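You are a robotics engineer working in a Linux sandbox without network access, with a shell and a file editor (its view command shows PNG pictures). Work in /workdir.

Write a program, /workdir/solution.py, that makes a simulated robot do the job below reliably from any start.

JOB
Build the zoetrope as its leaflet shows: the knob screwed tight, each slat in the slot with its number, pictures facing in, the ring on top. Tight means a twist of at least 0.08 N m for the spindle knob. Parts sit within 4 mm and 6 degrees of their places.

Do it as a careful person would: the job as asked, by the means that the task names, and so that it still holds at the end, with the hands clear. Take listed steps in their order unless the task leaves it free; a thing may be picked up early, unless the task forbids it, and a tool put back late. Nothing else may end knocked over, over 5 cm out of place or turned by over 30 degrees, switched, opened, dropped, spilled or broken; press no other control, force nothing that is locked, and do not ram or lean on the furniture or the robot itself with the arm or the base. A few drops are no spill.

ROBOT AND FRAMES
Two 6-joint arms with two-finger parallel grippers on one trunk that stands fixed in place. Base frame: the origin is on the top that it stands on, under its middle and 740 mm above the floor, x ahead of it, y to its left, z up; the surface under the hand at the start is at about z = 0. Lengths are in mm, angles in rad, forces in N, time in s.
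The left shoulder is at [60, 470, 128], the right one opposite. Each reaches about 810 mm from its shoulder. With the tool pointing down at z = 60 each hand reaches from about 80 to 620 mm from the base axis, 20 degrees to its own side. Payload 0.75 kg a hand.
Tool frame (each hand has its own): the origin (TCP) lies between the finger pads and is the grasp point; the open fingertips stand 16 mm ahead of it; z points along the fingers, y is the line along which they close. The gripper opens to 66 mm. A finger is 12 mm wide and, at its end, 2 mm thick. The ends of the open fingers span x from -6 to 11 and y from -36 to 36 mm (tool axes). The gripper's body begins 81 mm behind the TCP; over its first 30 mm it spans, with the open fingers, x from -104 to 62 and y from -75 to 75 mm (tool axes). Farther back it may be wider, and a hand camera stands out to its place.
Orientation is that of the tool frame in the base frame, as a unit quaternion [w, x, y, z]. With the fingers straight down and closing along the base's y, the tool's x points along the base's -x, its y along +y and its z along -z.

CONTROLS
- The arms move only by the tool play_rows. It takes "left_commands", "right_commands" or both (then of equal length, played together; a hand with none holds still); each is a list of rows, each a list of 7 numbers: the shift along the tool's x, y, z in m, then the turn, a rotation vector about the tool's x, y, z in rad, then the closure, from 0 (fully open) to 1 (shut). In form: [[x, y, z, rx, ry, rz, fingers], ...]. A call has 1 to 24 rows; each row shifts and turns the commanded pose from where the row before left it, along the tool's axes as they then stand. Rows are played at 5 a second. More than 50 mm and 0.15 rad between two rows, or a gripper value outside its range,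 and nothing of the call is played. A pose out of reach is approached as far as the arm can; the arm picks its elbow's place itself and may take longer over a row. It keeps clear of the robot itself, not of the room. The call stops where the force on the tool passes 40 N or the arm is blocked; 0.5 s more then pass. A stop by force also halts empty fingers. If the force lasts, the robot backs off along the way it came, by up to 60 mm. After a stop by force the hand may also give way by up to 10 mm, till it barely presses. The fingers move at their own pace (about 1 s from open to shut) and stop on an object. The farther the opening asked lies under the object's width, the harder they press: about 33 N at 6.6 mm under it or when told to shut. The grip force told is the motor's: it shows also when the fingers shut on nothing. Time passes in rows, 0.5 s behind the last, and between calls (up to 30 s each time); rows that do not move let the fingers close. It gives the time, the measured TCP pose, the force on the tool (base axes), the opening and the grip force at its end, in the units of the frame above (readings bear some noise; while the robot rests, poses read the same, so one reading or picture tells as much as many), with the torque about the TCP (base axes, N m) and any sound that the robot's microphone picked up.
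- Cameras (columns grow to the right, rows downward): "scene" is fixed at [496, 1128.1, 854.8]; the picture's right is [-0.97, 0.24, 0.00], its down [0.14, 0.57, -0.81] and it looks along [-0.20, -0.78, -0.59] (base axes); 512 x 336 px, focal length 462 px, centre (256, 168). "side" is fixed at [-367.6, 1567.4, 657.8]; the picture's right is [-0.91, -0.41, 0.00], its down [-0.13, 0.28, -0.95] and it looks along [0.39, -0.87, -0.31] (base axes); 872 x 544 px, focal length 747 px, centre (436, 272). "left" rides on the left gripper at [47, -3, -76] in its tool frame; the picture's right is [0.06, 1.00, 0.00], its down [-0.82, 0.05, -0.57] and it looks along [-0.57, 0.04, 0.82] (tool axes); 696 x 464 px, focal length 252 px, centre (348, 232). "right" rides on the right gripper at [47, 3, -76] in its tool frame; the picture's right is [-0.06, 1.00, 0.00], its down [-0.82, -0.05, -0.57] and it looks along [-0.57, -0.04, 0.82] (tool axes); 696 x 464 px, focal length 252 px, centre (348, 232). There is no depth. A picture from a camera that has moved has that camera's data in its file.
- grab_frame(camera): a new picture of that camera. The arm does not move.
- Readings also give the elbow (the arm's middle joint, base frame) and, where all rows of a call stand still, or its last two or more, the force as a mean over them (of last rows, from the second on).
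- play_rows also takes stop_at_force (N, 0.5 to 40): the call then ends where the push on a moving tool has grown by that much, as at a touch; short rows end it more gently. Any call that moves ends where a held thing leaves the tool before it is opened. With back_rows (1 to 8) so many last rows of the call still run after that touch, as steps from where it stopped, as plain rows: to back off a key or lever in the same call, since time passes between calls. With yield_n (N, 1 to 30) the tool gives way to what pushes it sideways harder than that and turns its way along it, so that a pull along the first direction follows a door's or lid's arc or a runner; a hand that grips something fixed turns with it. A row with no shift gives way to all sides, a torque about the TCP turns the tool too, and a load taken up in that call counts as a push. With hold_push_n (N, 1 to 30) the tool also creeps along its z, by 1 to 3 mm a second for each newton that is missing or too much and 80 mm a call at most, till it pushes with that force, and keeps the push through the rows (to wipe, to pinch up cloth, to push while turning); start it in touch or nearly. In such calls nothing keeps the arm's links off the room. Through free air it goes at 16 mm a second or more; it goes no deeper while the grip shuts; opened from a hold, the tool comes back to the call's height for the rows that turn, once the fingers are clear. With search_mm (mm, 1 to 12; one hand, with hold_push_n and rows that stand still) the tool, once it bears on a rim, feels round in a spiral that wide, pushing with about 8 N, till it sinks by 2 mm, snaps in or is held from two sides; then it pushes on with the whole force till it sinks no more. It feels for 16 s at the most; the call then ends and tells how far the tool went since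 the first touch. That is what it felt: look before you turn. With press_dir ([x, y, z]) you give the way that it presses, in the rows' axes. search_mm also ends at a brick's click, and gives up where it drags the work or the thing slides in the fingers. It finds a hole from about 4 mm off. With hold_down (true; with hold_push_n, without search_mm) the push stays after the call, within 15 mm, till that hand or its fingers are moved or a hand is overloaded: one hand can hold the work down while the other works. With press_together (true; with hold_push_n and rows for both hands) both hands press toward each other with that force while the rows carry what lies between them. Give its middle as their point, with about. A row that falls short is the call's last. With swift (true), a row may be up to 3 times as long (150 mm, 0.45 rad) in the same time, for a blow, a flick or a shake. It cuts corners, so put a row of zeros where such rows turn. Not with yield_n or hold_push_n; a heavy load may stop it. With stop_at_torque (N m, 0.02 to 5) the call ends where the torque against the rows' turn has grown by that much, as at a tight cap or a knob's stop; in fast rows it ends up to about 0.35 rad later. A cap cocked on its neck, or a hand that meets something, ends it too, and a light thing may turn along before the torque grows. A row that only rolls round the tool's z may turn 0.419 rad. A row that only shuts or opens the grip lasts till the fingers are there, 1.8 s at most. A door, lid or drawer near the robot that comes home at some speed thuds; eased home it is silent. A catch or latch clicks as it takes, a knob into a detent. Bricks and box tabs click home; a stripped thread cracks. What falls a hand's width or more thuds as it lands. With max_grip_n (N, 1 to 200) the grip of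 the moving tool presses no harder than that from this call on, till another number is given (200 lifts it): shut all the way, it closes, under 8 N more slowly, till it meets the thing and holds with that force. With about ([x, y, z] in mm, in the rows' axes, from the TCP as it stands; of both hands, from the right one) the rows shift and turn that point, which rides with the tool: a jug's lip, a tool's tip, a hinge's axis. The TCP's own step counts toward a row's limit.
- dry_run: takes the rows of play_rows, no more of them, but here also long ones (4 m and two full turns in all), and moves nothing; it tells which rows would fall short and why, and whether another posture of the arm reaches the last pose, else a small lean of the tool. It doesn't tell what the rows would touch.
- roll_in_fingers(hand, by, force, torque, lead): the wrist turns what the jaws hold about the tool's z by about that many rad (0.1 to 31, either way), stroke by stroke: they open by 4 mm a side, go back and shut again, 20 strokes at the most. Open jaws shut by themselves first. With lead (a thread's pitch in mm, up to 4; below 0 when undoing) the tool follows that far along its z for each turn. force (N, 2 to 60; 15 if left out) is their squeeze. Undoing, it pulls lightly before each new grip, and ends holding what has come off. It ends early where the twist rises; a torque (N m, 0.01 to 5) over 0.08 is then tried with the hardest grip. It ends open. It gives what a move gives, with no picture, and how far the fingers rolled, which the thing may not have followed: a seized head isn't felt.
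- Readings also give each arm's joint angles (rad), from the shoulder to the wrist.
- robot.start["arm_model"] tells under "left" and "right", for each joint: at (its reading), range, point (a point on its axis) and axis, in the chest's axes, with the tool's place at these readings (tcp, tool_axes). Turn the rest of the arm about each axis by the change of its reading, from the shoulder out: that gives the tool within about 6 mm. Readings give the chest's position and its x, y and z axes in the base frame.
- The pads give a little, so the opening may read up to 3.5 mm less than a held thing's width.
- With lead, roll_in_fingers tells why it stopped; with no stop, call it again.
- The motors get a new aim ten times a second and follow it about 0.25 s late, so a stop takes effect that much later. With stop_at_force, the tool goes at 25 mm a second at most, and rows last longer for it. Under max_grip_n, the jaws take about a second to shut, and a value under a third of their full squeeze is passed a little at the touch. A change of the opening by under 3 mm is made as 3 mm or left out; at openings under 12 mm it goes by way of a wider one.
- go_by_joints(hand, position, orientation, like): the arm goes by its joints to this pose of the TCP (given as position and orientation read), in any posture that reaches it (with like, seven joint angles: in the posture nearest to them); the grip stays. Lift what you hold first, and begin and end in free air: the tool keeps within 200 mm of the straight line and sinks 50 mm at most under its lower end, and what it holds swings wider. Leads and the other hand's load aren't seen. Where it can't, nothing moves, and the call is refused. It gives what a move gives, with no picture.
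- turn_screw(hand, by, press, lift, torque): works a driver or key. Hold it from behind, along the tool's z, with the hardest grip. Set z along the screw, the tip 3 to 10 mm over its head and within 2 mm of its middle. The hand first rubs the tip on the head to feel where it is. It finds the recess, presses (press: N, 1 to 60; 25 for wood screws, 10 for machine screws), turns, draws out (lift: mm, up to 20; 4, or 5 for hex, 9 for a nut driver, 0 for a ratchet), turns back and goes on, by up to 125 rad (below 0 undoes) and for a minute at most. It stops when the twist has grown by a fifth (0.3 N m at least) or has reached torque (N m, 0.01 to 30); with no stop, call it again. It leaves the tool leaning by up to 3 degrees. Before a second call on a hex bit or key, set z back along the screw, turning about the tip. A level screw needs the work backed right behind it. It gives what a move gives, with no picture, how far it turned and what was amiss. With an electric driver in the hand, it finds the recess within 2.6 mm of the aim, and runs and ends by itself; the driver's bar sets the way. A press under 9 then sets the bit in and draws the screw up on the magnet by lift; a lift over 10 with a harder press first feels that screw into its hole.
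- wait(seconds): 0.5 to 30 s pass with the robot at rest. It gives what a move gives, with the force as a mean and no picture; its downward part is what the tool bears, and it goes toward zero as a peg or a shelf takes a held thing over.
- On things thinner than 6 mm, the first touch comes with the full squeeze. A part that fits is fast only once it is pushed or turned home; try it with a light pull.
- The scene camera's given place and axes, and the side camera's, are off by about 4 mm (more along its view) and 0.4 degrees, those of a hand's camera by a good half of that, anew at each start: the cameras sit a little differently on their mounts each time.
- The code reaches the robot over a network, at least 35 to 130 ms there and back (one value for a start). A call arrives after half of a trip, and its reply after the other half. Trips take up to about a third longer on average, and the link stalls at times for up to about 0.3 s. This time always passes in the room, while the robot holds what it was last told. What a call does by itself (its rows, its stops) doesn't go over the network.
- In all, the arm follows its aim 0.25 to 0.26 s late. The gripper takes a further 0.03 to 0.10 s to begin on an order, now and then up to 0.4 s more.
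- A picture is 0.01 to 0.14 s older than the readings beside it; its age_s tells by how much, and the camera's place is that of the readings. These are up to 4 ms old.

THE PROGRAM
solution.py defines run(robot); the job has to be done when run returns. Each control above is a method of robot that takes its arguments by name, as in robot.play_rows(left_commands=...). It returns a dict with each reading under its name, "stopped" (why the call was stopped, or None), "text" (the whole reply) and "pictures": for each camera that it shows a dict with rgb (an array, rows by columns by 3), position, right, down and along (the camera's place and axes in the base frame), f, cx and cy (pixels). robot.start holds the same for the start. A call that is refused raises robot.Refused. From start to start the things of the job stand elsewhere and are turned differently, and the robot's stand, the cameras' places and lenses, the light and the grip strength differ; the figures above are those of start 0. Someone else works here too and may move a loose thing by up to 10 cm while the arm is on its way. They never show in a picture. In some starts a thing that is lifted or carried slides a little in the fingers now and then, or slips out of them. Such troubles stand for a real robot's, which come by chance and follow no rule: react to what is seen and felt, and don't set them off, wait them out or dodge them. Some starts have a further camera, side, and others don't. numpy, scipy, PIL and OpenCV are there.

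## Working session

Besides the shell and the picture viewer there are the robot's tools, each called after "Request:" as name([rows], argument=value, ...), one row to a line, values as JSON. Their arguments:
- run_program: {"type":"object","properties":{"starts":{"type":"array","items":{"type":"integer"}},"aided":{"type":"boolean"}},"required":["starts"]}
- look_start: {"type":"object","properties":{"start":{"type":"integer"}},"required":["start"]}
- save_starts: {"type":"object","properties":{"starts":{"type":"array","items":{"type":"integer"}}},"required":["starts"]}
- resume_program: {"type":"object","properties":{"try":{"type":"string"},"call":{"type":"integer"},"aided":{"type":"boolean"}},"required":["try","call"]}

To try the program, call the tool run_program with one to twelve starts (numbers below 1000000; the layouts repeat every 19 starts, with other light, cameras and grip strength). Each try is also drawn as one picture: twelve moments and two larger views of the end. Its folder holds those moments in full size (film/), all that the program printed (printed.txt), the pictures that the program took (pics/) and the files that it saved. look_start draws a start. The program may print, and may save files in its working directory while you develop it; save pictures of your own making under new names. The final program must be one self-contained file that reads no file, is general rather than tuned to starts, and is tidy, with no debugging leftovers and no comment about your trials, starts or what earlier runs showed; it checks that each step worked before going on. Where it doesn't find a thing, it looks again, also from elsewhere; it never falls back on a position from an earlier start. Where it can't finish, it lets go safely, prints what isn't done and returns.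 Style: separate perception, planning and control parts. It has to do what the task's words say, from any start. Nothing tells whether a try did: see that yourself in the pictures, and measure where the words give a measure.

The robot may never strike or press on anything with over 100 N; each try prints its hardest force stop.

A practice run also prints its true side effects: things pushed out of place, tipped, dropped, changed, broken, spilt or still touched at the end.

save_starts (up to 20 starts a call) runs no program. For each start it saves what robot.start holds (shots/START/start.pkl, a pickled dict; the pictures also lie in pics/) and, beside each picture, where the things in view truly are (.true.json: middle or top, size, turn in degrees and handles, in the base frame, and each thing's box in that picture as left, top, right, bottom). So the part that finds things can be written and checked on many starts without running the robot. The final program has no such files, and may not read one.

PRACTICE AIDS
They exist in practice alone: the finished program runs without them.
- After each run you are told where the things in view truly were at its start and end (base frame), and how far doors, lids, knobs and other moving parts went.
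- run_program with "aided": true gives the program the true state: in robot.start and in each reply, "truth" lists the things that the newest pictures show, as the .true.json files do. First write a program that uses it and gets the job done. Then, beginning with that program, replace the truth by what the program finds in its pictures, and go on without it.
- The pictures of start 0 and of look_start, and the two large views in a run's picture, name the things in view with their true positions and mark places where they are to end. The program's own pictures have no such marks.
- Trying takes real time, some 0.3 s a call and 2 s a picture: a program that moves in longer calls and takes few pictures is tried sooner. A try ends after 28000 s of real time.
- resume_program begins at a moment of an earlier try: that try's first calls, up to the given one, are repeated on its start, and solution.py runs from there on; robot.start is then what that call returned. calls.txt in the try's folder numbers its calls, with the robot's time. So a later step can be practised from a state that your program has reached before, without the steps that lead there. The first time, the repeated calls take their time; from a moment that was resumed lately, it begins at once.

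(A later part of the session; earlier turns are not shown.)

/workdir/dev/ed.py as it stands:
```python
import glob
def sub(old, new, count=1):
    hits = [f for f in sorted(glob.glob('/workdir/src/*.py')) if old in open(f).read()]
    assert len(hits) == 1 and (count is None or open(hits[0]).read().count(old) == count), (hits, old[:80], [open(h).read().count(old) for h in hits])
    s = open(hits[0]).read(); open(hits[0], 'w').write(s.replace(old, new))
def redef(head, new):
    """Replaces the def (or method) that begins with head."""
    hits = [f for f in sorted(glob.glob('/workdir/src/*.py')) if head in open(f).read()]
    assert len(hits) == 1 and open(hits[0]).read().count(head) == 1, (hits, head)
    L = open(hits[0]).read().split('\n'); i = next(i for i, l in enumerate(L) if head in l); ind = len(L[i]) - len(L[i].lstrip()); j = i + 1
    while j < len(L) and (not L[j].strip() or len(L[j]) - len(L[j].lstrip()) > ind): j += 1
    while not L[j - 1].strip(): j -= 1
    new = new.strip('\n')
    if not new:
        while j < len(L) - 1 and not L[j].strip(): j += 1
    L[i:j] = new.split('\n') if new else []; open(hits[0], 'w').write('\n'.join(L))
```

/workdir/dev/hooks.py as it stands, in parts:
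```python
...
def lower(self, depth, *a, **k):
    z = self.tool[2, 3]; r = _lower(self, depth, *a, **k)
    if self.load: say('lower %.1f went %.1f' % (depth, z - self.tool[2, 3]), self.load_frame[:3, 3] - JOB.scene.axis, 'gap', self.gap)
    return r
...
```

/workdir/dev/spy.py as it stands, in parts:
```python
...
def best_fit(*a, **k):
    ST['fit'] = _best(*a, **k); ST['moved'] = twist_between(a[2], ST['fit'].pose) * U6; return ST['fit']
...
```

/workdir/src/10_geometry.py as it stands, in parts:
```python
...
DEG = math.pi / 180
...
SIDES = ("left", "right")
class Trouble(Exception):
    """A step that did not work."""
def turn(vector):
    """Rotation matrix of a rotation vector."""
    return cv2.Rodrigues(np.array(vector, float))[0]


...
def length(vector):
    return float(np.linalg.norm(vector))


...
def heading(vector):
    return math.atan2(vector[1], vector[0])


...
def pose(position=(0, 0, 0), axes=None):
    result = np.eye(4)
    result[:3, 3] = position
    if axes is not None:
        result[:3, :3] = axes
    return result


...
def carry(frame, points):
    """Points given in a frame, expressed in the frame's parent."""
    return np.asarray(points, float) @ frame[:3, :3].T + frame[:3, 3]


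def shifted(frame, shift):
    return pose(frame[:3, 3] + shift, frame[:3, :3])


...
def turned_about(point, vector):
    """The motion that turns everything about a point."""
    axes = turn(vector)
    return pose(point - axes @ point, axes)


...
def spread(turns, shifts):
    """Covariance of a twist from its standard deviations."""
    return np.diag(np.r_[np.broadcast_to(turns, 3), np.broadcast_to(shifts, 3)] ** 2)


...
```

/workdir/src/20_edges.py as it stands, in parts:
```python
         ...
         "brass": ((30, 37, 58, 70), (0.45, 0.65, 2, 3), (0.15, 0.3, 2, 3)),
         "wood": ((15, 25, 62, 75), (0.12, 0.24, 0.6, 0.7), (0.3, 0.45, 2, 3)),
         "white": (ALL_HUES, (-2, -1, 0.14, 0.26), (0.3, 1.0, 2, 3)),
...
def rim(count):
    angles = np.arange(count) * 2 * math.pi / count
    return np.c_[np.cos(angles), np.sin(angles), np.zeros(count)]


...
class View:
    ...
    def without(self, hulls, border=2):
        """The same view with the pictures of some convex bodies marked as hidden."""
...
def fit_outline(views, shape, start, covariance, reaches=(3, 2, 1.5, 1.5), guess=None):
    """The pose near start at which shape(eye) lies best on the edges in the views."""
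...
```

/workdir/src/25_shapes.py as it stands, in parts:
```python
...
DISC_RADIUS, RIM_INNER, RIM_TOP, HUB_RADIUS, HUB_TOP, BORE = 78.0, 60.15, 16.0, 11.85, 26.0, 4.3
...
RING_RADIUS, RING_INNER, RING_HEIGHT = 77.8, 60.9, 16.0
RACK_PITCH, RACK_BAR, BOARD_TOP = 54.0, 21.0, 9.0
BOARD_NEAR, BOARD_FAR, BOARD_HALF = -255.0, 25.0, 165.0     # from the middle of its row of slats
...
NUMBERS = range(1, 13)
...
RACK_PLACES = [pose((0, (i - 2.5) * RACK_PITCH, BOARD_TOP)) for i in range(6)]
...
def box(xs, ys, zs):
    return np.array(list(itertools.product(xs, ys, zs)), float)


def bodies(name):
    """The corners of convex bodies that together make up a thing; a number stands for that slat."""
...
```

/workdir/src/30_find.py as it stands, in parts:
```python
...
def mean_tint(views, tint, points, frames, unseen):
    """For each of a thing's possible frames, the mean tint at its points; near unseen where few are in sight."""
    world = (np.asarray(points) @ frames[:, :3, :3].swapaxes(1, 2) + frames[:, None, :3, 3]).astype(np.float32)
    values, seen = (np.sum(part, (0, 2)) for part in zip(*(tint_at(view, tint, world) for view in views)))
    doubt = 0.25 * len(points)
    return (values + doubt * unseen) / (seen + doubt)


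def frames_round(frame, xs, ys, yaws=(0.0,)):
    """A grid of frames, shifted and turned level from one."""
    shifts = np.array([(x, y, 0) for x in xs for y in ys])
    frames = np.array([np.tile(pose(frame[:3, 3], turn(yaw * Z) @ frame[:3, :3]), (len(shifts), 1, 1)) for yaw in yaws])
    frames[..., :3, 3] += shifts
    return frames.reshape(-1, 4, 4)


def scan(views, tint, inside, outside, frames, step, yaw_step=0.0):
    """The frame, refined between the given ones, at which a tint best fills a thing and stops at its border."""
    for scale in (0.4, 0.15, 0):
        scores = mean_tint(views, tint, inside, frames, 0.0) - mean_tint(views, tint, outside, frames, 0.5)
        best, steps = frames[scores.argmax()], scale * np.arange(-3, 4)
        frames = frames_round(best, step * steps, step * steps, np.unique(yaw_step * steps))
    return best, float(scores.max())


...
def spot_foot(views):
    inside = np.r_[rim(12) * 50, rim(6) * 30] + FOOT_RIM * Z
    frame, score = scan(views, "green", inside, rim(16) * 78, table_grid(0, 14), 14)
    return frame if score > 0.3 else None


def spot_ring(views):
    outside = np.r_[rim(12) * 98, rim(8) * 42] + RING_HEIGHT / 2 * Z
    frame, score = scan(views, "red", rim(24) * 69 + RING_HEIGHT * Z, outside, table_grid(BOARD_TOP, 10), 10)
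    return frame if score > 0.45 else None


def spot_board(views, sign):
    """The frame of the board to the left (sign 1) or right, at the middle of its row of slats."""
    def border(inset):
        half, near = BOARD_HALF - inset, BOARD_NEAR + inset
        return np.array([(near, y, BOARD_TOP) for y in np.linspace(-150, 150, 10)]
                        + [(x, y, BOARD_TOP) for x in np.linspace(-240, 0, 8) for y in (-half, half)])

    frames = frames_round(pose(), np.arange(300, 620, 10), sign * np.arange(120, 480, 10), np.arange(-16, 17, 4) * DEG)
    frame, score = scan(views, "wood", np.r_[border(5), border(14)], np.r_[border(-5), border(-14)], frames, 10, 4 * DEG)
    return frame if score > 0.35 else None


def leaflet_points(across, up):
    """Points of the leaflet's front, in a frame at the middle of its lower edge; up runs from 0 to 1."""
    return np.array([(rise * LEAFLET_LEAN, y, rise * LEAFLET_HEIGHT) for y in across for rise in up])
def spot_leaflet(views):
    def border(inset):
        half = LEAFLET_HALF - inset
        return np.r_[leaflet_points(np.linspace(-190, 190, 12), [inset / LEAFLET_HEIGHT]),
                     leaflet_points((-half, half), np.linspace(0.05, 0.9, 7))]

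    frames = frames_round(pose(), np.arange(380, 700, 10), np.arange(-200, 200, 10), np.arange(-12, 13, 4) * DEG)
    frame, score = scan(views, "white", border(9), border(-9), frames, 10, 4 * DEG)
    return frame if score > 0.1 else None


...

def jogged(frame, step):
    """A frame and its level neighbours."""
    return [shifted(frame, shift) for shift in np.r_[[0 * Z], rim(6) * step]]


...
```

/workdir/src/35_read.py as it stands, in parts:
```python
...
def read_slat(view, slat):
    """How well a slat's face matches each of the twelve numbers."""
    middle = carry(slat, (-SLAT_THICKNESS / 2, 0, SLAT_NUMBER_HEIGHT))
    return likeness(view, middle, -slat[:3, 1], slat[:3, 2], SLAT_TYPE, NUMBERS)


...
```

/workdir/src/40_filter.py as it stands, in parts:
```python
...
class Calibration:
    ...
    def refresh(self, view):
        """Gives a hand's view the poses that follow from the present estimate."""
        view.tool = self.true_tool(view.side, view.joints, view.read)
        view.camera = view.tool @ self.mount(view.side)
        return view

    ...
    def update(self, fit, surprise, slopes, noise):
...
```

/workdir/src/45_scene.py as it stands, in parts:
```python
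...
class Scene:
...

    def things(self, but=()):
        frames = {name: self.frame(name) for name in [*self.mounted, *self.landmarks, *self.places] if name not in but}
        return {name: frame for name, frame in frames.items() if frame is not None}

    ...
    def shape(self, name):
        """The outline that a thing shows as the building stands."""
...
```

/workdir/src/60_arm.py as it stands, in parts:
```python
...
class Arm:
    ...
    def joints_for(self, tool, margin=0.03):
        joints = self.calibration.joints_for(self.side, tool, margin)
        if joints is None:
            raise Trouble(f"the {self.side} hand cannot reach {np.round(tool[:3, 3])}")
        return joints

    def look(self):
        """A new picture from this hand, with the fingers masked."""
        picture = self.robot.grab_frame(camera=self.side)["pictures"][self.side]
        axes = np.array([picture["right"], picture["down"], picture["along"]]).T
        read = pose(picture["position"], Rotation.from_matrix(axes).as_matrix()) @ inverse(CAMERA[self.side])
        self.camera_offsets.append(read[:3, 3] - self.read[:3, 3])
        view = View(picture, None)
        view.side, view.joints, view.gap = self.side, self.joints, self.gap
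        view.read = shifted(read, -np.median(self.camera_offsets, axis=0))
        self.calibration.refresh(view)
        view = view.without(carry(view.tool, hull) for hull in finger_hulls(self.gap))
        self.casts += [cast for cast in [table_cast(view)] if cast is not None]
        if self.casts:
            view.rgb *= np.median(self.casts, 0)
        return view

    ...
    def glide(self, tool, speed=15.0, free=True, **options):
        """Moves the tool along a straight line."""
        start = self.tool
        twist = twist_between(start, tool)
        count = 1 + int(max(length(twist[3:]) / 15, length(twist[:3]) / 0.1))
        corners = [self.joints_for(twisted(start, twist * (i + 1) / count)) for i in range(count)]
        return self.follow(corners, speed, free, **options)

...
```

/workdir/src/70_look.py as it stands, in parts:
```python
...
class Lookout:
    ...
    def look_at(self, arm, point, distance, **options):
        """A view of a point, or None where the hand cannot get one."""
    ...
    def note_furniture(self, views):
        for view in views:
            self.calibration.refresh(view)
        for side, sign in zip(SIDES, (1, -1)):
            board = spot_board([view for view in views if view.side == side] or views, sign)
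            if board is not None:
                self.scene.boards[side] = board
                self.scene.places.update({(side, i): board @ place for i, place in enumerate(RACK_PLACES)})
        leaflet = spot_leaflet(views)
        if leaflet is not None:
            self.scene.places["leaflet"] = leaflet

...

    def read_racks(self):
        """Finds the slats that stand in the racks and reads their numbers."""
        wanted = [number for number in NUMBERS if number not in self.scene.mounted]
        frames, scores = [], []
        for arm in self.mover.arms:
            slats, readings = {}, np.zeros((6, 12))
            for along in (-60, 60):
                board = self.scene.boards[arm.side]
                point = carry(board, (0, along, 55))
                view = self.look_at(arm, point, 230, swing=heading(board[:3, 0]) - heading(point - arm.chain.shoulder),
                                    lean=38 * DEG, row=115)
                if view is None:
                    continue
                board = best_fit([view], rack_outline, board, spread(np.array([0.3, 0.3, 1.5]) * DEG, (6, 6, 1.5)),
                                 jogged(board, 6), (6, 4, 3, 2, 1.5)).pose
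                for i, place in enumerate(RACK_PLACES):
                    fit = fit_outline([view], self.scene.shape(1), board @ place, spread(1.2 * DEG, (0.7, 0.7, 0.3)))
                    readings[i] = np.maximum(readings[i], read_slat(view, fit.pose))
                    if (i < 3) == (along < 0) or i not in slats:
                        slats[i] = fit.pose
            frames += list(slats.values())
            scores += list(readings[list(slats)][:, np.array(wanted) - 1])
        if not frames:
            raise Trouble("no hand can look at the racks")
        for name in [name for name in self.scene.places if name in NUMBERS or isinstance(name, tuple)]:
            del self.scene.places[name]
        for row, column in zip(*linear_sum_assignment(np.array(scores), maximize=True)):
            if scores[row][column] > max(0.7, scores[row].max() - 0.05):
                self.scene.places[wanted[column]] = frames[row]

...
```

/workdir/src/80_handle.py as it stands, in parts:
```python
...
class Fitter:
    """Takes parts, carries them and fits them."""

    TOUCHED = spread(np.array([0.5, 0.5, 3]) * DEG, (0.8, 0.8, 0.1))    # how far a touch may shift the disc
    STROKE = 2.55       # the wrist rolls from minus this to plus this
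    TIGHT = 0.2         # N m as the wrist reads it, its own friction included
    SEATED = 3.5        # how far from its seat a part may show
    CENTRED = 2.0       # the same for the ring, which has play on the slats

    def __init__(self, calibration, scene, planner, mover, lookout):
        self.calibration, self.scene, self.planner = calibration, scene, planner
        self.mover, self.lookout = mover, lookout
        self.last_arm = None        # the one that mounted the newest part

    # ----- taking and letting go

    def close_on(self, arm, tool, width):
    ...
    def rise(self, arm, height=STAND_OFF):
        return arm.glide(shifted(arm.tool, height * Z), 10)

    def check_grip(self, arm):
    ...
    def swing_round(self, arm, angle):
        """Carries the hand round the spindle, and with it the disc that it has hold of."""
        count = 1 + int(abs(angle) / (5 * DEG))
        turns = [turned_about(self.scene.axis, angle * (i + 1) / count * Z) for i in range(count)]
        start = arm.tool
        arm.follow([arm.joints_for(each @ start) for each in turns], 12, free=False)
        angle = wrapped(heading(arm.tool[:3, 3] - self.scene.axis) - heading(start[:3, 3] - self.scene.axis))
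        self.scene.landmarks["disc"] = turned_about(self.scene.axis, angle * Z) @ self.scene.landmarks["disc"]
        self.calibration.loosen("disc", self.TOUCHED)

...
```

```bash
cd /workdir && tail -22 runs/025_start83/out.txt | cut -c1-200; for s in 81 84 87 88 90 94; do echo == $s; grep -A60 "KEPT ring" runs/025_start$s/out.txt | grep -E "lower|fit_at_seat|choose_centring|check_load" | cut -c1-200; done
```

```text
 635   986   confirm_base R
 637   989    sight v107 disc -> True fit(0.97,94) d[-0.  -0.2  0.  -0.4 -0.6  0.1] m1 est [282.4  -1.7  61.3] ^0.1>-180 true [283.0, -2.0, 61.0] ^0>89.0
 638   989   check_load R v107 -> v108 fit(0.91,247) d[ 1.  -0.4 -0.3  2.1 -4.   0.1] slid [ 0.8 -0.6  0.4  4.5  0.2 -0.1]est [283.2  -4.6 181.2] ^5.3>-0 
 642   994   lower 22.7 went 16.7 [  1.3   0.4 124.4] gap 16.0
 645   998  centre_ring 
 646   998   sight v109 disc -> False fit(0.11,7) d[ 0.  -0.   0.  -4.3 -3.9  0. ]
 646   998   fit_at_seat v109 ring -> fit(0.99,141) fit(0.99,141) d[-0.2 -0.1  0.   5.6  2.6 -0. ] est [288.    0.9 133. ] ^0.2>0 
 650  1006   sight v110 disc -> False fit(0.36,5) d[ 0.   0.  -0.  13.3 22.   0. ]
 650  1006   fit_at_seat v110 ring -> fit(0.94,209) fit(0.94,209) d[-0.  -0.   0.   5.7  2.7  0. ] est [288.1   1.  133. ] ^0.1>0 
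 652  1007   sight v111 disc -> False fit(0.39,7) d[-0.   0.  -0.   3.7 -0.1 -0. ]
 652  1007   fit_at_seat v111 ring -> fit(0.94,208) fit(0.94,208) d[-0.1  0.   0.   5.7  2.6  0.1] est [288.2   1.  133.1] ^0.1>0 
 654  1010   sight v112 disc -> False fit(0.26,6) d[-0.  -0.  -0.  -3.7  3.3 -0. ]
 654  1010   fit_at_seat v112 ring -> fit(0.94,214) fit(0.94,214) d[-0.   0.  -0.   5.3  2.9  0.1] est [287.8   1.2 133.1] ^0.0>-0 
 654  1010   choose_centring [5.6 2.6 0. ] -> (R,[-62.2 -31.9  19. ]^180.0>-60,44.30)
 661  1021   close_on R -> True gap 15.2 off [-0.2  0.1  0.1 -0.3 -0.4 -0.4]
 664  1024   sight v113 disc -> False fit(0.30,19) d[-0.  -0.1  0.   0.7 -0.2  0. ]
 664  1024   fit_at_seat v113 ring -> fit(0.92,145) fit(0.92,145) d[-0.2 -0.1  0.   0.4 -1.8  0.1] est [282.8  -3.4 133.1] ^0.2>0 
 664  1024  check_seat ring
 665  1024   sight v114 disc -> False fit(0.32,20) d[-0.  -0.   0.   0.4 -0.   0. ]
 665  1024   fit_at_seat v114 ring -> fit(0.92,145) fit(0.92,145) d[-0.2 -0.1  0.   0.4 -1.8  0.1] est [282.8  -3.4 133.1] ^0.2>0 
 666  1029  KEPT end
 666  1029  END ['foot', 'bearing', 'disc', 'spacer', 'knob', 1, 2, 3, 4, 5, 6, 7, 8, 9, 10, 11, 12, 'ring'] cpu 87
== 81
 628  1025   check_load R v102 -> v103 fit(0.84,233) d[ 0.9 -0.1  0.2 -1.9 -0.3  1.6] slid [-0.8 -0.3 -0.2  1.9  0.2 -1.6]est [234.3  15.3 170.5] ^0.3>-30 
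 632  1030   lower 22.4 went 16.3 [ -0.7  -0.1 124.5] gap 15.4
 636  1034   fit_at_seat v104 ring -> fit(0.95,119) fit(0.95,119) d[ 0.1  0.2  0.  -1.3 -2.   0. ] est [233.5  14.1 133. ] ^0.2>0 
 640  1043   fit_at_seat v105 ring -> fit(0.95,201) fit(0.95,201) d[-0.1  0.1  0.  -1.2 -2.   0.2] est [233.6  14.1 133.2] ^0.1>0 
 642  1046   fit_at_seat v106 ring -> fit(0.95,201) fit(0.95,201) d[-0.1  0.1 -0.  -1.2 -2.1  0.3] est [233.6  14.  133.3] ^0.2>-0 
 644  1048   fit_at_seat v107 ring -> fit(0.92,194) fit(0.92,194) d[-0.1  0.   0.  -1.7 -2.2  0.3] est [233.1  13.9 133.3] ^0.1>0 
 644  1048   choose_centring [-1.3 -2.1  0. ] -> (L,[38.  58.7 19. ]^180.0>150,36.75)
 657  1067   fit_at_seat v108 ring -> fit(0.98,125) fit(0.98,125) d[-0.1  0.1 -0.   2.7 -4.3 -0. ] est [237.5  11.8 133. ] ^0.1>-0 
 660  1072   fit_at_seat v109 ring -> fit(0.94,210) fit(0.94,210) d[-0.   0.1 -0.   2.9 -4.5  0.1] est [237.8  11.6 133.1] ^0.1>-0 
 662  1074   fit_at_seat v110 ring -> fit(0.91,203) fit(0.91,203) d[ 0.   0.1 -0.   2.6 -4.8  0.3] est [237.4  11.3 133.3] ^0.1>-0 
 664  1078   fit_at_seat v111 ring -> fit(0.94,208) fit(0.94,208) d[-0.1  0.1  0.   2.9 -4.6  0.2] est [237.8  11.5 133.2] ^0.1>0 
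 664  1078   choose_centring [ 2.8 -4.6  0. ] -> (L,[-38.   58.7  19. ]^180.0>30,42.60)
 673  1091   fit_at_seat v112 ring -> fit(0.96,153) fit(0.96,153) d[ 0.1  0.  -0.  -1.6  3.1  0.1] est [233.2  19.2 133.1] ^0.1>-0 
 676  1096   fit_at_seat v113 ring -> fit(0.92,194) fit(0.92,194) d[ 0.2  0.2 -0.  -1.6  3.2  0.4] est [233.3  19.2 133.4] ^0.3>-0 
 678  1099   fit_at_seat v114 ring -> fit(0.94,195) fit(0.94,195) d[ 0.1  0.1 -0.  -1.5  3.   0.5] est [233.3  19.1 133.5] ^0.2>-0 
 680  1102   fit_at_seat v115 ring -> fit(0.94,196) fit(0.94,196) d[ 0.2  0.2  0.  -1.4  3.3  0.3] est [233.5  19.3 133.3] ^0.2>0 
 680  1102   choose_centring [-1.5  3.1  0. ] -> (L,[-38.   58.7  19. ]^180.0>30,38.91)
 692  1118   fit_at_seat v116 ring -> fit(0.96,157) fit(0.96,157) d[ 0.1 -0.1 -0.  -1.7 -3.   0.4] est [233.1  13.  133.4] ^0.1>-0 
 695  1124   fit_at_seat v117 ring -> fit(0.97,217) fit(0.97,217) d[-0.   0.  -0.  -1.4 -3.5  0.2] est [233.5  12.6 133.2] ^0.1>-0 
 697  1126   fit_at_seat v118 ring -> fit(0.96,212) fit(0.96,212) d[ 0.  -0.  -0.  -1.4 -3.4 -0. ] est [233.4  12.7 133. ] ^0.0>-0 
 699  1130   fit_at_seat v119 ring -> fit(0.95,211) fit(0.95,211) d[-0.   0.1 -0.  -1.4 -3.   0. ] est [233.5  13.1 133. ] ^0.1>-0 
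== 84
 599   994   check_load R v96 -> v97 fit(0.85,232) d[ 0.6  0.1 -0.1  0.7  0.7  0.5] slid [-0.6 -0.2  0.1 -0.9  0.2 -0.5]est [235.6  -1.4 172.2] ^0.5>-15 
 603   999   lower 22.1 went 10.2 [  2.7   2.2 131.1] gap 14.9
 607  1001   check_load R v98 -> v99 fit(0.66,181) d[ 5.9 -4.5  0.3  1.8  2.1  4.1] slid [-2.9 -6.9 -0.2 -2.6  0.9 -4.1]est [236.5   3.8 162.1] ^7.2>-16 
 610  1005   lower 24.9 went 21.6 [  1.4   0.8 121.8] gap 14.2
 614  1010   fit_at_seat v100 ring -> fit(0.96,132) fit(0.96,132) d[ 0.2  0.3  0.  -1.2 -1.9  0.1] est [232.9  -1.1 133.1] ^0.3>0 
 618  1019   fit_at_seat v101 ring -> fit(0.92,207) fit(0.92,207) d[ 0.  -0.2  0.  -1.1 -1.7  0.6] est [233.   -0.9 133.6] ^0.2>0 
 620  1022   fit_at_seat v102 ring -> fit(0.94,200) fit(0.94,200) d[-0.  -0.   0.  -1.1 -1.3  0. ] est [233.   -0.5 133. ] ^0.1>0 
 621  1022   fit_at_seat v103 ring -> fit(0.93,198) fit(0.93,198) d[-0.1 -0.   0.  -1.2 -1.3  0.1] est [232.9  -0.5 133.1] ^0.1>0 
== 87
 618   981   check_load R v97 -> v98 fit(0.88,225) d[ 0.9 -0.9  0.2 -1.9  2.6  1.3] slid [ 1.2 -0.3 -0.2 -3.2  0.3 -1.3]est [231.7   1.3 172.2] ^0.9>45 
 622   986   lower 23.3 went 17.7 [ -0.1  -0.5 123.6] gap 14.6
 626   990   fit_at_seat v99 ring -> fit(0.89,134) fit(0.89,134) d[-0.1  0.   0.   0.  -0.7  0.1] est [234.1  -1.4 133.1] ^0.1>0 
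 627   990   fit_at_seat v100 ring -> fit(0.91,137) fit(0.91,137) d[-0.1  0.   0.   0.3 -0.6 -0.1] est [234.4  -1.3 132.9] ^0.1>0 
== 88
 628  1026   check_load R v102 -> v103 fit(0.86,233) d[-0.1 -0.2 -0.1  1.4  0.5  0.3] slid [ 0.2 -0.1  0.1 -1.5  0.1 -0.3]est [229.9  18.4 175.6] ^0.6>-30 
 632  1031   lower 23.2 went 16.6 [ -0.6  -0.7 124.6] gap 15.6
 636  1035   fit_at_seat v104 ring -> fit(0.95,125) fit(0.95,125) d[ 0.1 -0.  -0.  -1.5 -1.6  0.3] est [229.8  16.4 133.3] ^0.1>-0 
 640  1044   fit_at_seat v105 ring -> fit(0.91,196) fit(0.91,196) d[ 0.1 -0.  -0.  -1.  -1.1 -0.2] est [230.2  16.9 132.8] ^0.1>-0 
 641  1044   fit_at_seat v106 ring -> fit(0.93,199) fit(0.93,199) d[ 0.1  0.  -0.  -1.1 -1.2 -0.3] est [230.2  16.9 132.7] ^0.1>-0 
== 90
 668  1054   check_load R v99 -> v100 fit(0.88,241) d[ 0.9 -1.   0.2 -1.5  2.8  1.4] slid [ 1.3 -0.3 -0.3 -3.2 -0.1 -1.4]est [233.5   2.3 172. ] ^1.1>30 
 672  1059   lower 22.5 went 17.3 [ -0.5   0.4 123.4] gap 14.8
 676  1064   fit_at_seat v101 ring -> fit(0.92,134) fit(0.92,134) d[-0.2 -0.1  0.   1.  -0.5  0.3] est [235.4   0.2 133.3] ^0.2>0 
 677  1064   fit_at_seat v102 ring -> fit(0.92,136) fit(0.92,136) d[-0.1 -0.1  0.   1.  -0.5  0.2] est [235.4   0.3 133.2] ^0.2>0 
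== 94
 631  1006   check_load R v98 -> v99 fit(0.92,241) d[-0.4 -0.4 -0.4  4.6  2.  -0.8] slid [ 0.6 -0.2  0.4 -5.  -0.5  0.8]est [234.7  -0.2 171.8] ^0.9>-15 
 636  1011   lower 25.1 went 20.6 [  1.6   0.2 122.5] gap 16.1
 640  1015   fit_at_seat v100 ring -> fit(0.95,107) fit(0.95,107) d[ 0.   0.1  0.  -0.6  0.5  0.3] est [229.9  -1.2 133.3] ^0.1>0 
 641  1015   fit_at_seat v101 ring -> fit(0.96,110) fit(0.96,110) d[ 0.   0.1 -0.  -0.6  0.5  0.3] est [229.9  -1.2 133.3] ^0.1>0 
```

View /workdir/runs/025_start83/film.png

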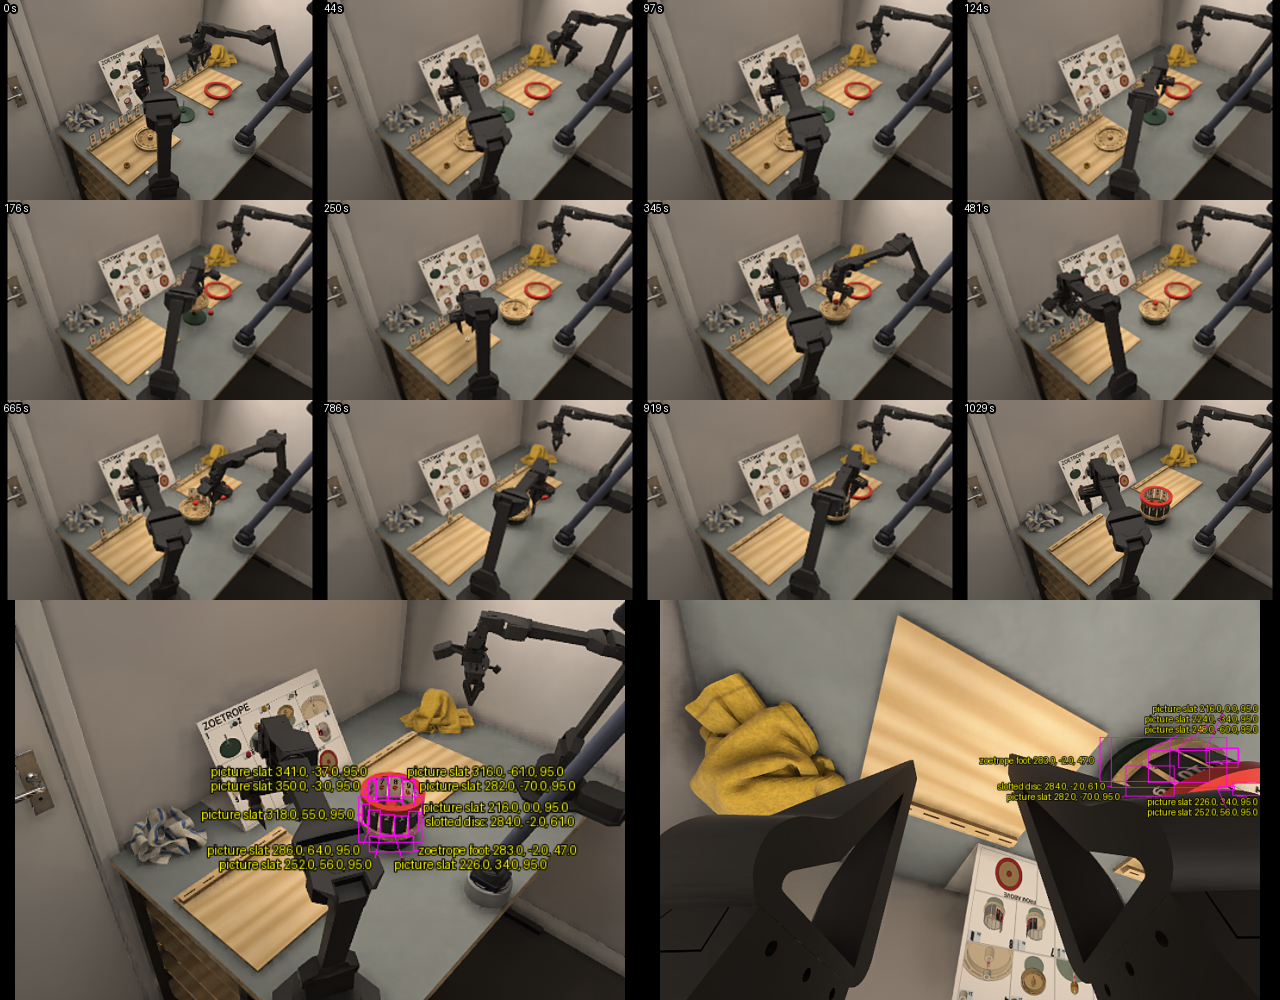

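```bash
cd /workdir && grep -A80 "KEPT ring" runs/025_start81/out.txt | grep -E "close_on|choose_cent|settle|STOP" | cut -c1-200; grep -n "moves" dev/spy.py | head; awk '$1>=644 && $1<=693' runs/025_start81/moves.txt | cut -c1-200; echo; awk '$1>=638 && $1<=646' runs/025_start83/moves.txt | cut -c1-200
```

```text
 622  1014    close_on R -> True gap 15.4 off [-0.2  0.1 -0.4 -0.6 -0.4  0.1]
 644  1048   choose_centring [-1.3 -2.1  0. ] -> (L,[38.  58.7 19. ]^180.0>150,36.75)
 654  1064   close_on L -> True gap 15.1 off [-0.3 -0.3 -0.2 -0.1 -0.4  0.8]
 664  1078   choose_centring [ 2.8 -4.6  0. ] -> (L,[-38.   58.7  19. ]^180.0>30,42.60)
 670  1087   close_on L -> True gap 15.9 off [ 0.1 -0.2  0.3  0.4 -0.1  0.6]
 680  1102   choose_centring [-1.5  3.1  0. ] -> (L,[-38.   58.7  19. ]^180.0>30,38.91)
 689  1115   close_on L -> True gap 15.7 off [-0.4 -0.  -0.1  0.2 -2.2 -0.4]
5:OUT = open('out.txt', 'w'); MOV = open('moves.txt', 'w')
645 l 2 [302.1 345.2 263.1] F [ 0.2  0.9 -2.7] M [-0.16, -0.13, -0.03] gap 37.1 sum [0. 0. 0.] [0. 0. 0.] j [0.52, -0.29, 0.0, 1.761, -0.059, 1.66, -0.005] 
646 r 12 [ 288.2 -341.3  261.3] F [5.6 3.3 3.3] M [0.02, -0.28, -0.02] gap 66.1 sum [ 139.3 -300.4  -38.4] [ 2.2 23.7 20. ] j [0.447, -0.291, 0.0, 1.77, 0.087, 1.705, -0.017] 
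647 l 11 [272.7  74.9 185.2] F [-4.   7.9 -1.5] M [0.19, 0.01, -0.02] gap 37.1 sum [-114.  -254.4   68.4] [ 0.8 -0.7  2.5] j [1.105, 0.318, 0.0, 1.286, -0.061, 1.546, 0.541] 
648 l 3 [272.   75.3 151.6] F [  5.6 -10.6   0.7] M [0.15, 0.07, -0.01] gap 37.1 sum [ 5.1  1.  26. ] [ 1.4 -1.8  0.1] j [1.105, 0.311, 0.0, 1.408, -0.061, 1.41, 0.552] 
649 l 1 [272.2  74.9 153.8] F [ 1.5 -3.5 -3.2] M [-0.12, -0.11, 0.0] gap 37.1 sum [-2.9  1.1 -4.8] [ 0.1 -0.9  0.3] j [1.105, 0.304, 0.0, 1.412, -0.061, 1.401, 0.545] 
650 l 3 [272.7  74.4 145.3] F [-0.6  1.9  1.6] M [0.01, -0.04, -0.01] gap 37.1 sum [ 1.6 -1.4 21. ] [-1.2  2.5  0.1] j [1.105, 0.321, 0.0, 1.415, -0.063, 1.396, 0.545] 
651 l 1 [272.5  74.1 144.4] F [-0.8 -0.6  4.3] M [0.22, 0.1, 0.03] gap 37.1 sum [-0.3 -0.   1.5] [-0.1 -0.1  0.1] j [1.105, 0.323, 0.0, 1.415, -0.063, 1.396, 0.545] 
652 l 1 [272.5  74.1 144.2] F [-0.4 -0.1  3. ] M [0.18, 0.12, 0.01] gap 37.1 sum [ 0.  -0.3 -0. ] [ 0. -0.  0.] j [1.105, 0.323, 0.0, 1.415, -0.063, 1.396, 0.545] 
653 l 1 [272.4  74.1 144.1] F [-1.   2.4  1.4] M [0.0, -0.02, -0.04] gap 37.1 sum [-0.   0.1 -1.2] [ 0.1 -0.1 -0. ] j [1.105, 0.323, 0.0, 1.415, -0.063, 1.395, 0.545] 
654 l 2 [272.5  74.2 143.8] F [-0.5  0.2  1.2] M [0.13, 0.02, 0.03] gap 15.1 sum [0. 0. 0.] [0. 0. 0.] j [1.105, 0.323, 0.0, 1.415, -0.063, 1.395, 0.545] 
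655 l 2 [272.5  74.3 143.6] F [-0.7  1.6  1.1] M [-0.06, -0.07, 0.03] gap 37.1 sum [0. 0. 0.] [0. 0. 0.] j [1.105, 0.325, 0.0, 1.417, -0.063, 1.395, 0.545] 
656 l 7 [272.5  75.4 185.4] F [ 1.2 -2.8 -5.1] M [-0.16, -0.14, -0.03] gap 37.1 sum [ -2.3   2.9 -55.3] [ 0.6 -1.2 -0.6] j [1.105, 0.311, 0.0, 1.297, -0.063, 1.536, 0.539] 
658 l 2 [272.8  75.  187.5] F [ 3.6 -8.2  0.7] M [0.2, 0.05, 0.04] gap 66.1 sum [0. 0. 0.] [0. 0. 0.] j [1.105, 0.305, 0.0, 1.295, -0.063, 1.532, 0.539] 
659 l 10 [221.3  50.  249.2] F [ 3.  -9.4  4. ] M [0.21, 0.03, -0.01] gap 66.1 sum [  0.9 -54.9 -60.8] [  8.3 -23.4  38.4] j [1.229, 0.017, 0.0, 1.545, -0.061, 1.14, -0.007] 
661 l 5 [212.2  42.7 254.8] F [-1.4  8.5 -4.1] M [-0.24, 0.04, -0.06] gap 66.1 sum [ -5.5 -10.9   2.9] [ -8.5   0.5 -18.5] j [1.337, 0.051, 0.0, 1.492, -0.265, 1.204, 0.489] 
663 l 12 [246.   49.5 246.4] F [-4.8  7.2 -4.6] M [-0.07, -0.18, 0.09] gap 66.1 sum [ 3.7 35.  10.2] [22.4  1.1 56.2] j [1.035, 0.148, 0.0, 1.372, 0.283, 1.347, -0.932] 
665 l 2 [245.6  49.1 246.7] F [-2.4  3.  -0.5] M [0.06, -0.1, 0.05] gap 42.9 sum [0. 0. 0.] [0. 0. 0.] j [1.035, 0.15, 0.0, 1.37, 0.286, 1.347, -0.932] 
666 l 10 [197.2  75.2 186.9] F [ 0.7 -0.6  2.6] M [-0.04, 0.07, 0.01] gap 42.9 sum [  3.9 -60.3  58.7] [ 9.  24.  41.2] j [1.262, 0.204, 0.0, 1.443, -0.056, 1.497, -1.393] 
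667 l 3 [197.5  75.  155.2] F [ 3.5 -9.6  1.4] M [0.24, 0.1, -0.02] gap 42.9 sum [-1.2 -0.7 23.7] [-3.3 -0.5 -0.2] j [1.264, 0.201, 0.0, 1.557, -0.061, 1.358, -1.382] 
668 l 3 [197.9  74.8 143.8] F [-0.8  4.   0.5] M [0.04, -0.04, -0.02] gap 42.9 sum [-0.8  1.8 18.4] [2.6 0.3 0. ] j [1.264, 0.225, 0.0, 1.56, -0.063, 1.356, -1.382] 
669 l 1 [197.9  74.7 143.7] F [-1.2  4.6 -0.7] M [-0.06, -0.05, -0.01] gap 42.9 sum [ 0.1 -0.  -0.8] [-0.1 -0.  -0. ] j [1.264, 0.225, 0.0, 1.56, -0.063, 1.356, -1.382] 
670 l 2 [197.9  74.7 143.7] F [-1.3  5.4  0.3] M [-0.17, 0.01, -0.01] gap 15.9 sum [0. 0. 0.] [0. 0. 0.] j [1.264, 0.225, 0.0, 1.559, -0.063, 1.356, -1.382] 
671 l 2 [198.   74.6 143.7] F [-2.1  5.  -1.2] M [-0.17, 0.02, 0.0] gap 42.9 sum [0. 0. 0.] [0. 0. 0.] j [1.264, 0.227, 0.0, 1.559, -0.063, 1.356, -1.382] 
672 l 7 [198.4  74.9 186.7] F [-0.3 -1.4 -4.2] M [-0.18, -0.11, -0.02] gap 42.9 sum [  3.5   1.  -54.2] [-1.3 -0.2 -0.6] j [1.264, 0.204, 0.0, 1.445, -0.061, 1.491, -1.389] 
674 l 2 [198.2  74.8 187.6] F [ 1.9 -4.5 -2.2] M [0.03, -0.01, -0.04] gap 65.8 sum [0. 0. 0.] [0. 0. 0.] j [1.264, 0.202, 0.0, 1.443, -0.061, 1.492, -1.384] 
675 l 16 [221.6  50.1 249.6] F [ 2.9 -9.9  3.4] M [0.18, 0.04, -0.01] gap 65.8 sum [-19.3  37.4 -49.6] [-14.6 -17.5 -81.5] j [1.225, 0.019, 0.0, 1.539, -0.054, 1.147, -0.009] 
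677 l 5 [211.8  42.3 253.9] F [-1.6  7.5 -3.6] M [-0.22, 0.06, -0.1] gap 65.8 sum [ -5.4 -13.9   3.1] [ -8.5   0.3 -17.7] j [1.335, 0.054, 0.0, 1.491, -0.26, 1.208, 0.483] 
679 l 12 [246.8  49.8 246.6] F [-4.4  6.1 -3.6] M [-0.1, -0.14, 0.09] gap 65.8 sum [ 3.8 35.4  9.4] [22.2  0.9 56.1] j [1.033, 0.15, 0.0, 1.37, 0.286, 1.351, -0.93] 
681 l 2 [247.3  49.5 246.9] F [-3.9  5.8 -3.1] M [-0.01, -0.14, 0.07] gap 38.9 sum [0. 0. 0.] [0. 0. 0.] j [1.031, 0.152, 0.0, 1.367, 0.288, 1.353, -0.937] 
682 l 10 [198.9  75.7 186.8] F [0.2 1.  1.7] M [-0.22, -0.04, 0.01] gap 38.9 sum [  3.1 -60.3  58.9] [ 8.9 24.  41.4] j [1.264, 0.202, 0.0, 1.449, -0.068, 1.491, -1.393] 
683 l 3 [196.   74.8 154.6] F [ 2.6 -9.5  0.7] M [0.21, -0.05, -0.02] gap 38.9 sum [-3.3 -1.1 23.6] [-2.9 -1.3 -0.4] j [1.264, 0.202, 0.0, 1.557, -0.054, 1.36, -1.389] 
684 l 1 [198.8  76.1 155.3] F [ 1.8 -4.1 -2.8] M [-0.18, -0.06, 0.0] gap 38.9 sum [ 3.1  1.1 -2.5] [-0.1  0.7 -0.1] j [1.264, 0.199, 0.0, 1.559, -0.068, 1.358, -1.379] 
685 l 1 [197.1  75.3 155.5] F [ 1.1 -1.4  1. ] M [0.2, 0.01, 0.02] gap 38.9 sum [-2.3  0.8  4.6] [ 0.3 -0.6  0.3] j [1.264, 0.199, 0.0, 1.559, -0.059, 1.358, -1.389] 
686 l 3 [197.2  73.5 144.9] F [-0.4  1.9  1.4] M [0.03, 0.06, 0.03] gap 38.9 sum [-0.5 -0.1 16.3] [2.4 0.6 0.1] j [1.264, 0.223, 0.0, 1.559, -0.058, 1.353, -1.391] 
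687 l 1 [197.4  73.6 143.2] F [-1.   4.4 -0.3] M [-0.09, -0.01, 0.01] gap 38.9 sum [-0.7  1.1  0.9] [-0.2 -0.2  0. ] j [1.264, 0.227, 0.0, 1.559, -0.058, 1.353, -1.391] 
688 l 1 [197.4  73.5 143.2] F [-2.1  3.7 -0.4] M [-0.08, 0.04, 0.02] gap 38.9 sum [ 0.  -0.  -0.3] [-0. -0. -0.] j [1.264, 0.229, 0.0, 1.559, -0.058, 1.353, -1.391] 
689 l 2 [197.6  72.6 142.7] F [ 0.4 -3.1  4.1] M [0.24, -0.01, 0.0] gap 15.7 sum [0. 0. 0.] [0. 0. 0.] j [1.264, 0.229, 0.0, 1.56, -0.058, 1.346, -1.391] 
690 l 2 [197.7  72.6 142.5] F [-0.9  1.7 -0.4] M [-0.13, 0.04, 0.02] gap 38.6 sum [0. 0. 0.] [0. 0. 0.] j [1.264, 0.229, 0.0, 1.56, -0.058, 1.346, -1.391] 
691 l 7 [197.4  71.4 185.9] F [ 0.4 -1.7 -5.3] M [-0.14, -0.1, -0.02] gap 38.6 sum [  3.1   2.3 -54.4] [-1.6 -0.2 -0.6] j [1.264, 0.211, 0.0, 1.44, -0.054, 1.485, -1.393] 
693 l 2 [198.   71.9 187.5] F [-0.5 -1.4 -3.9] M [-0.2, 0.0, -0.06] gap 65.8 sum [0. 0. 0.] [0. 0. 0.] j [1.264, 0.209, 0.0, 1.435, -0.058, 1.489, -1.393] 

639 r 3 [219.8 -33.6 168.6] F [-3.6 -9.8 -3.9] M [0.03, -0.12, -0.04] gap 16.0 sum [-1.9 -2.5 31. ] [-6.2  0.8 -0. ] j [1.21, 0.384, 0.0, 1.237, 0.023, 1.532, -0.843] 
640 r 1 [219.6 -33.4 160.7] F [ 5.  12.8  1.6] M [-0.21, 0.13, -0.01] gap 16.0 sum [ 1.6  2.7 -1.2] [ 1.  -0.7 -1.1] j [1.21, 0.386, 0.0, 1.262, 0.024, 1.504, -0.862] 
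641 r 1 [219.8 -33.2 161.8] F [ 6.3 13.6  1.6] M [-0.2, 0.2, 0.01] gap 16.0 sum [-0.1  0.3 -1.3] [ 0.3 -0.3  0.6] j [1.21, 0.38, 0.0, 1.267, 0.023, 1.497, -0.855] 
642 r 6 [221.1 -32.2 145.1] F [-1.6 -4.5  4.1] M [-0.01, 0.02, 0.01] gap 16.0 sum [-1.6 -3.1 30.8] [-2.8  2.5 -0. ] j [1.21, 0.415, 0.0, 1.267, 0.019, 1.496, -0.853] 
643 r 1 [221.  -32.2 145.1] F [-0.1  0.9  1.1] M [0.02, 0.0, 0.01] gap 16.0 sum [ 0.3  0.4 -5.9] [ 0.6 -0.5 -0. ] j [1.21, 0.415, 0.0, 1.267, 0.019, 1.496, -0.853] 
644 r 2 [219.8 -31.6 145.2] F [-0.6  0.6  0.3] M [-0.01, 0.06, -0.02] gap 32.0 sum [0. 0. 0.] [0. 0. 0.] j [1.213, 0.415, 0.0, 1.267, 0.019, 1.496, -0.853] 
645 r 7 [220.  -31.1 189.4] F [ 0.2  0.9 -4.6] M [0.22, -0.03, 0.03] gap 32.0 sum [ -0.8   1.8 -54.8] [ 1.  -0.8 -0.4] j [1.213, 0.415, 0.0, 1.122, 0.019, 1.646, -0.855] 
```

```bash
cd /workdir && cat > tmp/p1.py <<'E'
import sys; sys.path.insert(0,'dev')
from ed import *
sub('''            view.rgb *= np.median(self.casts, 0)
''','''            cast = np.median(self.casts, 0).astype(np.float32)
            view.rgb = np.minimum(view.rgb * cast, 255 * cast.min())    # what is overexposed stays colourless
''')
sub('"wood": ((15, 25, 62, 75), (0.12, 0.24, 0.6, 0.7)','"wood": ((15, 25, 68, 85), (0.1, 0.2, 0.6, 0.7)')
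redef('def scan(views', '''
def scan(views, tint, borders, frames, step, yaw_step=0.0):
    """The frame, refined between the given ones, at which a tint best fills a thing and stops at its borders.

    Each border is a pair: points just inside the thing and points just outside.
    """
    for scale in (0.4, 0.15, 0):
        scores = np.mean([mean_tint(views, tint, inside, frames, 0.0) - mean_tint(views, tint, outside, frames, 0.5)
                          for inside, outside in borders], 0)
        best, steps = frames[scores.argmax()], scale * np.arange(-3, 4)
        frames = frames_round(best, step * steps, step * steps, np.unique(yaw_step * steps))
    return best, float(scores.max())
''')
sub('scan(views, "green", inside, rim(16) * 78, table_grid','scan(views, "green", [(inside, rim(16) * 78)], table_grid')
sub('''    outside = np.r_[rim(12) * 98, rim(8) * 42] + RING_HEIGHT / 2 * Z
    frame, score = scan(views, "red", rim(24) * 69 + RING_HEIGHT * Z, outside, table_grid''','''    inside, outside = rim(24) * 69 + RING_HEIGHT * Z, np.r_[rim(12) * 98, rim(8) * 42] + RING_HEIGHT / 2 * Z
    frame, score = scan(views, "red", [(inside, outside)], table_grid''')
sub('scan(views, "white", border(9), border(-9), frames','scan(views, "white", [(border(9), border(-9))], frames')
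redef('def spot_board(', '''
def spot_board(views, sign):
    """The frame of the board to the left (sign 1) or right, at the middle of its row of slats."""
    def near_edge(insets):
        return box(BOARD_NEAR + insets, np.linspace(-150, 150, 10), [BOARD_TOP])

    def sides(insets):
        return box(np.linspace(-240, 0, 8), np.r_[BOARD_HALF - insets, insets - BOARD_HALF], [BOARD_TOP])

    borders = [(points(np.array([5, 14])), points(np.array([-5, -14]))) for points in (near_edge, sides)]
    frames = frames_round(pose(), np.arange(300, 620, 10), sign * np.arange(120, 480, 10), np.arange(-16, 17, 4) * DEG)
    frame, score = scan(views, "wood", borders, frames, 10, 4 * DEG)
    return frame if score > 0.35 else None
''')
sub('''        for view in views:
            self.calibration.refresh(view)
        for side, sign in zip(SIDES, (1, -1)):
''','''        disc = [carry(frame, bodies(name)[0]) for name, frame in self.scene.landmarks.items() if name == "disc"]
        views = [self.calibration.refresh(view).without(disc) for view in views]
        for side, sign in zip(SIDES, (1, -1)):
''')
sub('''def jogged(frame, step):''','''def fit_rack(view, board, reach):
    """The fit of a board's row of slats, looked for up to so far behind and before where it is expected."""
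    guesses = [guess for shift in np.arange(-reach, reach + 1, 12) for guess in jogged(board @ pose(shift * X), 6)]
    covariance = spread(np.array([0.3, 0.3, 1.5]) * DEG, (6 + reach, 6, 1.5))
    return best_fit([view], rack_outline, board, covariance, guesses, (6, 4, 3, 2, 1.5))


def jogged(frame, step):''')
redef('def read_racks(', '''
    def read_rack(self, arm, along, distance):
        """Looks at a rack from a place along it. Gives each slat's frame and how well it matches each number."""
        board = self.scene.boards[arm.side]
        point = carry(board, (0, along, 55))
        view = self.look_at(arm, point, distance, swing=heading(board[:3, 0]) - heading(point - arm.chain.shoulder),
                            lean=38 * DEG, row=115)
        if view is None:
            return []
        rack = fit_rack(view, board, 0)
        if rack.share < 0.6 and 1 not in self.scene.mounted:
            rack = fit_rack(view, board, 60)
        if rack.share >= 0.6:
            self.scene.boards[arm.side] = pose(rack.pose[:3, 3] * (1, 1, 0), turn(heading(rack.pose[:3, 0]) * Z))
        slats = [fit_outline([view], self.scene.shape(1), rack.pose @ place, spread(1.2 * DEG, (0.7, 0.7, 0.3))).pose
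                 for place in RACK_PLACES]
        return [(slat, read_slat(view, slat)) for slat in slats]

    def read_racks(self):
        """Finds the slats that stand in the racks and reads their numbers, from more places while some are missing."""
        wanted = np.array([number for number in NUMBERS if number not in self.scene.mounted])
        frames, scores = {}, {}
        for alongs, distance in (((-60, 60), 230), ((110, 0, -110), 200)):
            for arm, along in itertools.product(self.mover.arms, alongs):
                for i, (frame, reading) in enumerate(self.read_rack(arm, along, distance)):
                    place = arm.side, i
                    if abs(RACK_PLACES[i][1, 3] - along) < 80 or place not in frames:
                        frames[place] = frame
                    scores[place] = np.maximum(scores.get(place, 0), reading[wanted - 1])
            table, places = np.reshape(list(scores.values()), (-1, len(wanted))), list(frames.values())
            found = {int(wanted[column]): places[row] for row, column in zip(*linear_sum_assignment(table, maximize=True))
                     if table[row, column] > max(0.7, table[row].max() - 0.05)}
            if len(found) == len(wanted):
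                break
        if not found:
            raise Trouble("no slat can be read in the racks")
        for name in [name for name in self.scene.places if name in NUMBERS or isinstance(name, tuple)]:
            del self.scene.places[name]
        self.scene.places.update(found)
''')
sub('''    SEATED = 3.5        # how far from its seat a part may show
    CENTRED = 2.0       # the same for the ring, which has play on the slats
''','''    SEATED = np.array([6, 6, 3.5])          # how far from its seat a part may show that the spindle or a slot guides
    CENTRED = np.array([2.6, 2.6, 3.5])     # the same for the ring, which has play on the slats
''')
sub('''        return arm.glide(shifted(arm.tool, height * Z), 10)
''','''        """Lifts the hand straight up, or by the shoulder alone where that is out of reach."""
        if self.calibration.joints_for(arm.side, shifted(arm.tool, height * Z), 0.04) is None:
            arm.lower(-height, 6, free=True)
        else:
            arm.glide(shifted(arm.tool, height * Z), 10)
''')
sub('''        self.scene.landmarks["disc"] = turned_about(self.scene.axis, angle * Z) @ self.scene.landmarks["disc"]
''','''        self.scene.turn_disc(angle)
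''')
sub('''    def things(self, but=()):''','''    def turn_disc(self, angle):
        """Notes that the disc has turned, and with it whatever stands on it."""
        motion = turned_about(self.axis, angle * Z)
        for frames in (self.places, self.landmarks):
            frames.update({name: motion @ frame for name, frame in frames.items()
                           if name != "foot" and length((frame[:3, 3] - self.axis)[:2]) < DISC_RADIUS})

    def things(self, but=()):''')
E
python tmp/p1.py && grep -n "self.rise(" src/*.py | grep -v "^\S*\s*self.rise" ; grep -n "SEATED\|CENTRED\|allowed" src/*.py; grep -n "def keep" -A22 dev/spy.py
```

```text
src/70_look.py:375:    def offset_from_seat(self, arm, name, allowed):
src/70_look.py:386:                    if length(offsets[-1]) < allowed:
src/80_handle.py:17:    SEATED = np.array([6, 6, 3.5])          # how far from its seat a part may show that the spindle or a slot guides
src/80_handle.py:18:    CENTRED = np.array([2.6, 2.6, 3.5])     # the same for the ring, which has play on the slats
src/80_handle.py:227:        offset = self.lookout.offset_from_seat(self.last_arm, name, self.SEATED)
src/80_handle.py:228:        if offset is None or length(offset) > self.SEATED:
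src/80_handle.py:404:            offset = self.lookout.offset_from_seat(self.last_arm, "ring", self.CENTRED)
src/80_handle.py:405:            if offset is None or length(offset[:2]) < self.CENTRED or offset[2] > self.SEATED:
64:def keep(name):
65-    JOB.robot = None
66-    for a in JOB.arms: a.robot = None
67-    pickle.dump((dict(cal=JOB.calibration.__dict__, scene={k: v for k, v in JOB.scene.__dict__.items() if k != 'landmarks'}, look={k: v for k, v in JOB.lookout.__dict__.items() if k not in ('calibration', 'scene', 'planner', 'mover')},
68-                      arms=[{k: v for k, v in a.__dict__.items() if k not in ('robot', 'calibration', 'chain')} for a in JOB.arms], chains=None) | dict(cal={k: v for k, v in JOB.calibration.__dict__.items() if k != 'chains'}), START, {k: ST[k] for k in ('calls', 'pics')}), open(f'k_{name}.pkl', 'wb'))
69-    JOB.robot = ROBOT
70-    for a in JOB.arms: a.robot = ROBOT
71-    say('KEPT', name)
72-def restore(path):
73-    global START
74-    K, START, st = pickle.load(open('/workdir/runs/' + path + '.pkl', 'rb')); ROBOT.start = START; ST.update(st)
75-    job = Job(ROBOT); job.calibration.__dict__.update(K['cal']); job.scene.__dict__.update(K['scene']); job.scene.landmarks = job.calibration.landmarks; job.lookout.__dict__.update(K['look'])
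76-    for a, d in zip(job.arms, K['arms']): a.__dict__.update(d)
77-    job.prepare = lambda: None; job.lookout.calibrate_mount = lambda *a: None; START['pictures'] = dict(left=0, right=0); job.fitter.last_arm = job.arms[1]
78-    return job
79-_mount = Job.mount
80-def mount(self, name):
81-    if RESUME and name in self.scene.mounted and name not in ST.setdefault('begun', set()): return
82-    ST.setdefault('begun', set()).add(name)
83-    if not os.path.exists(f'k_{name}.pkl'): keep(name)
84-    return _mount(self, name)
85-Job.mount = mount
86-RESUME = None
```

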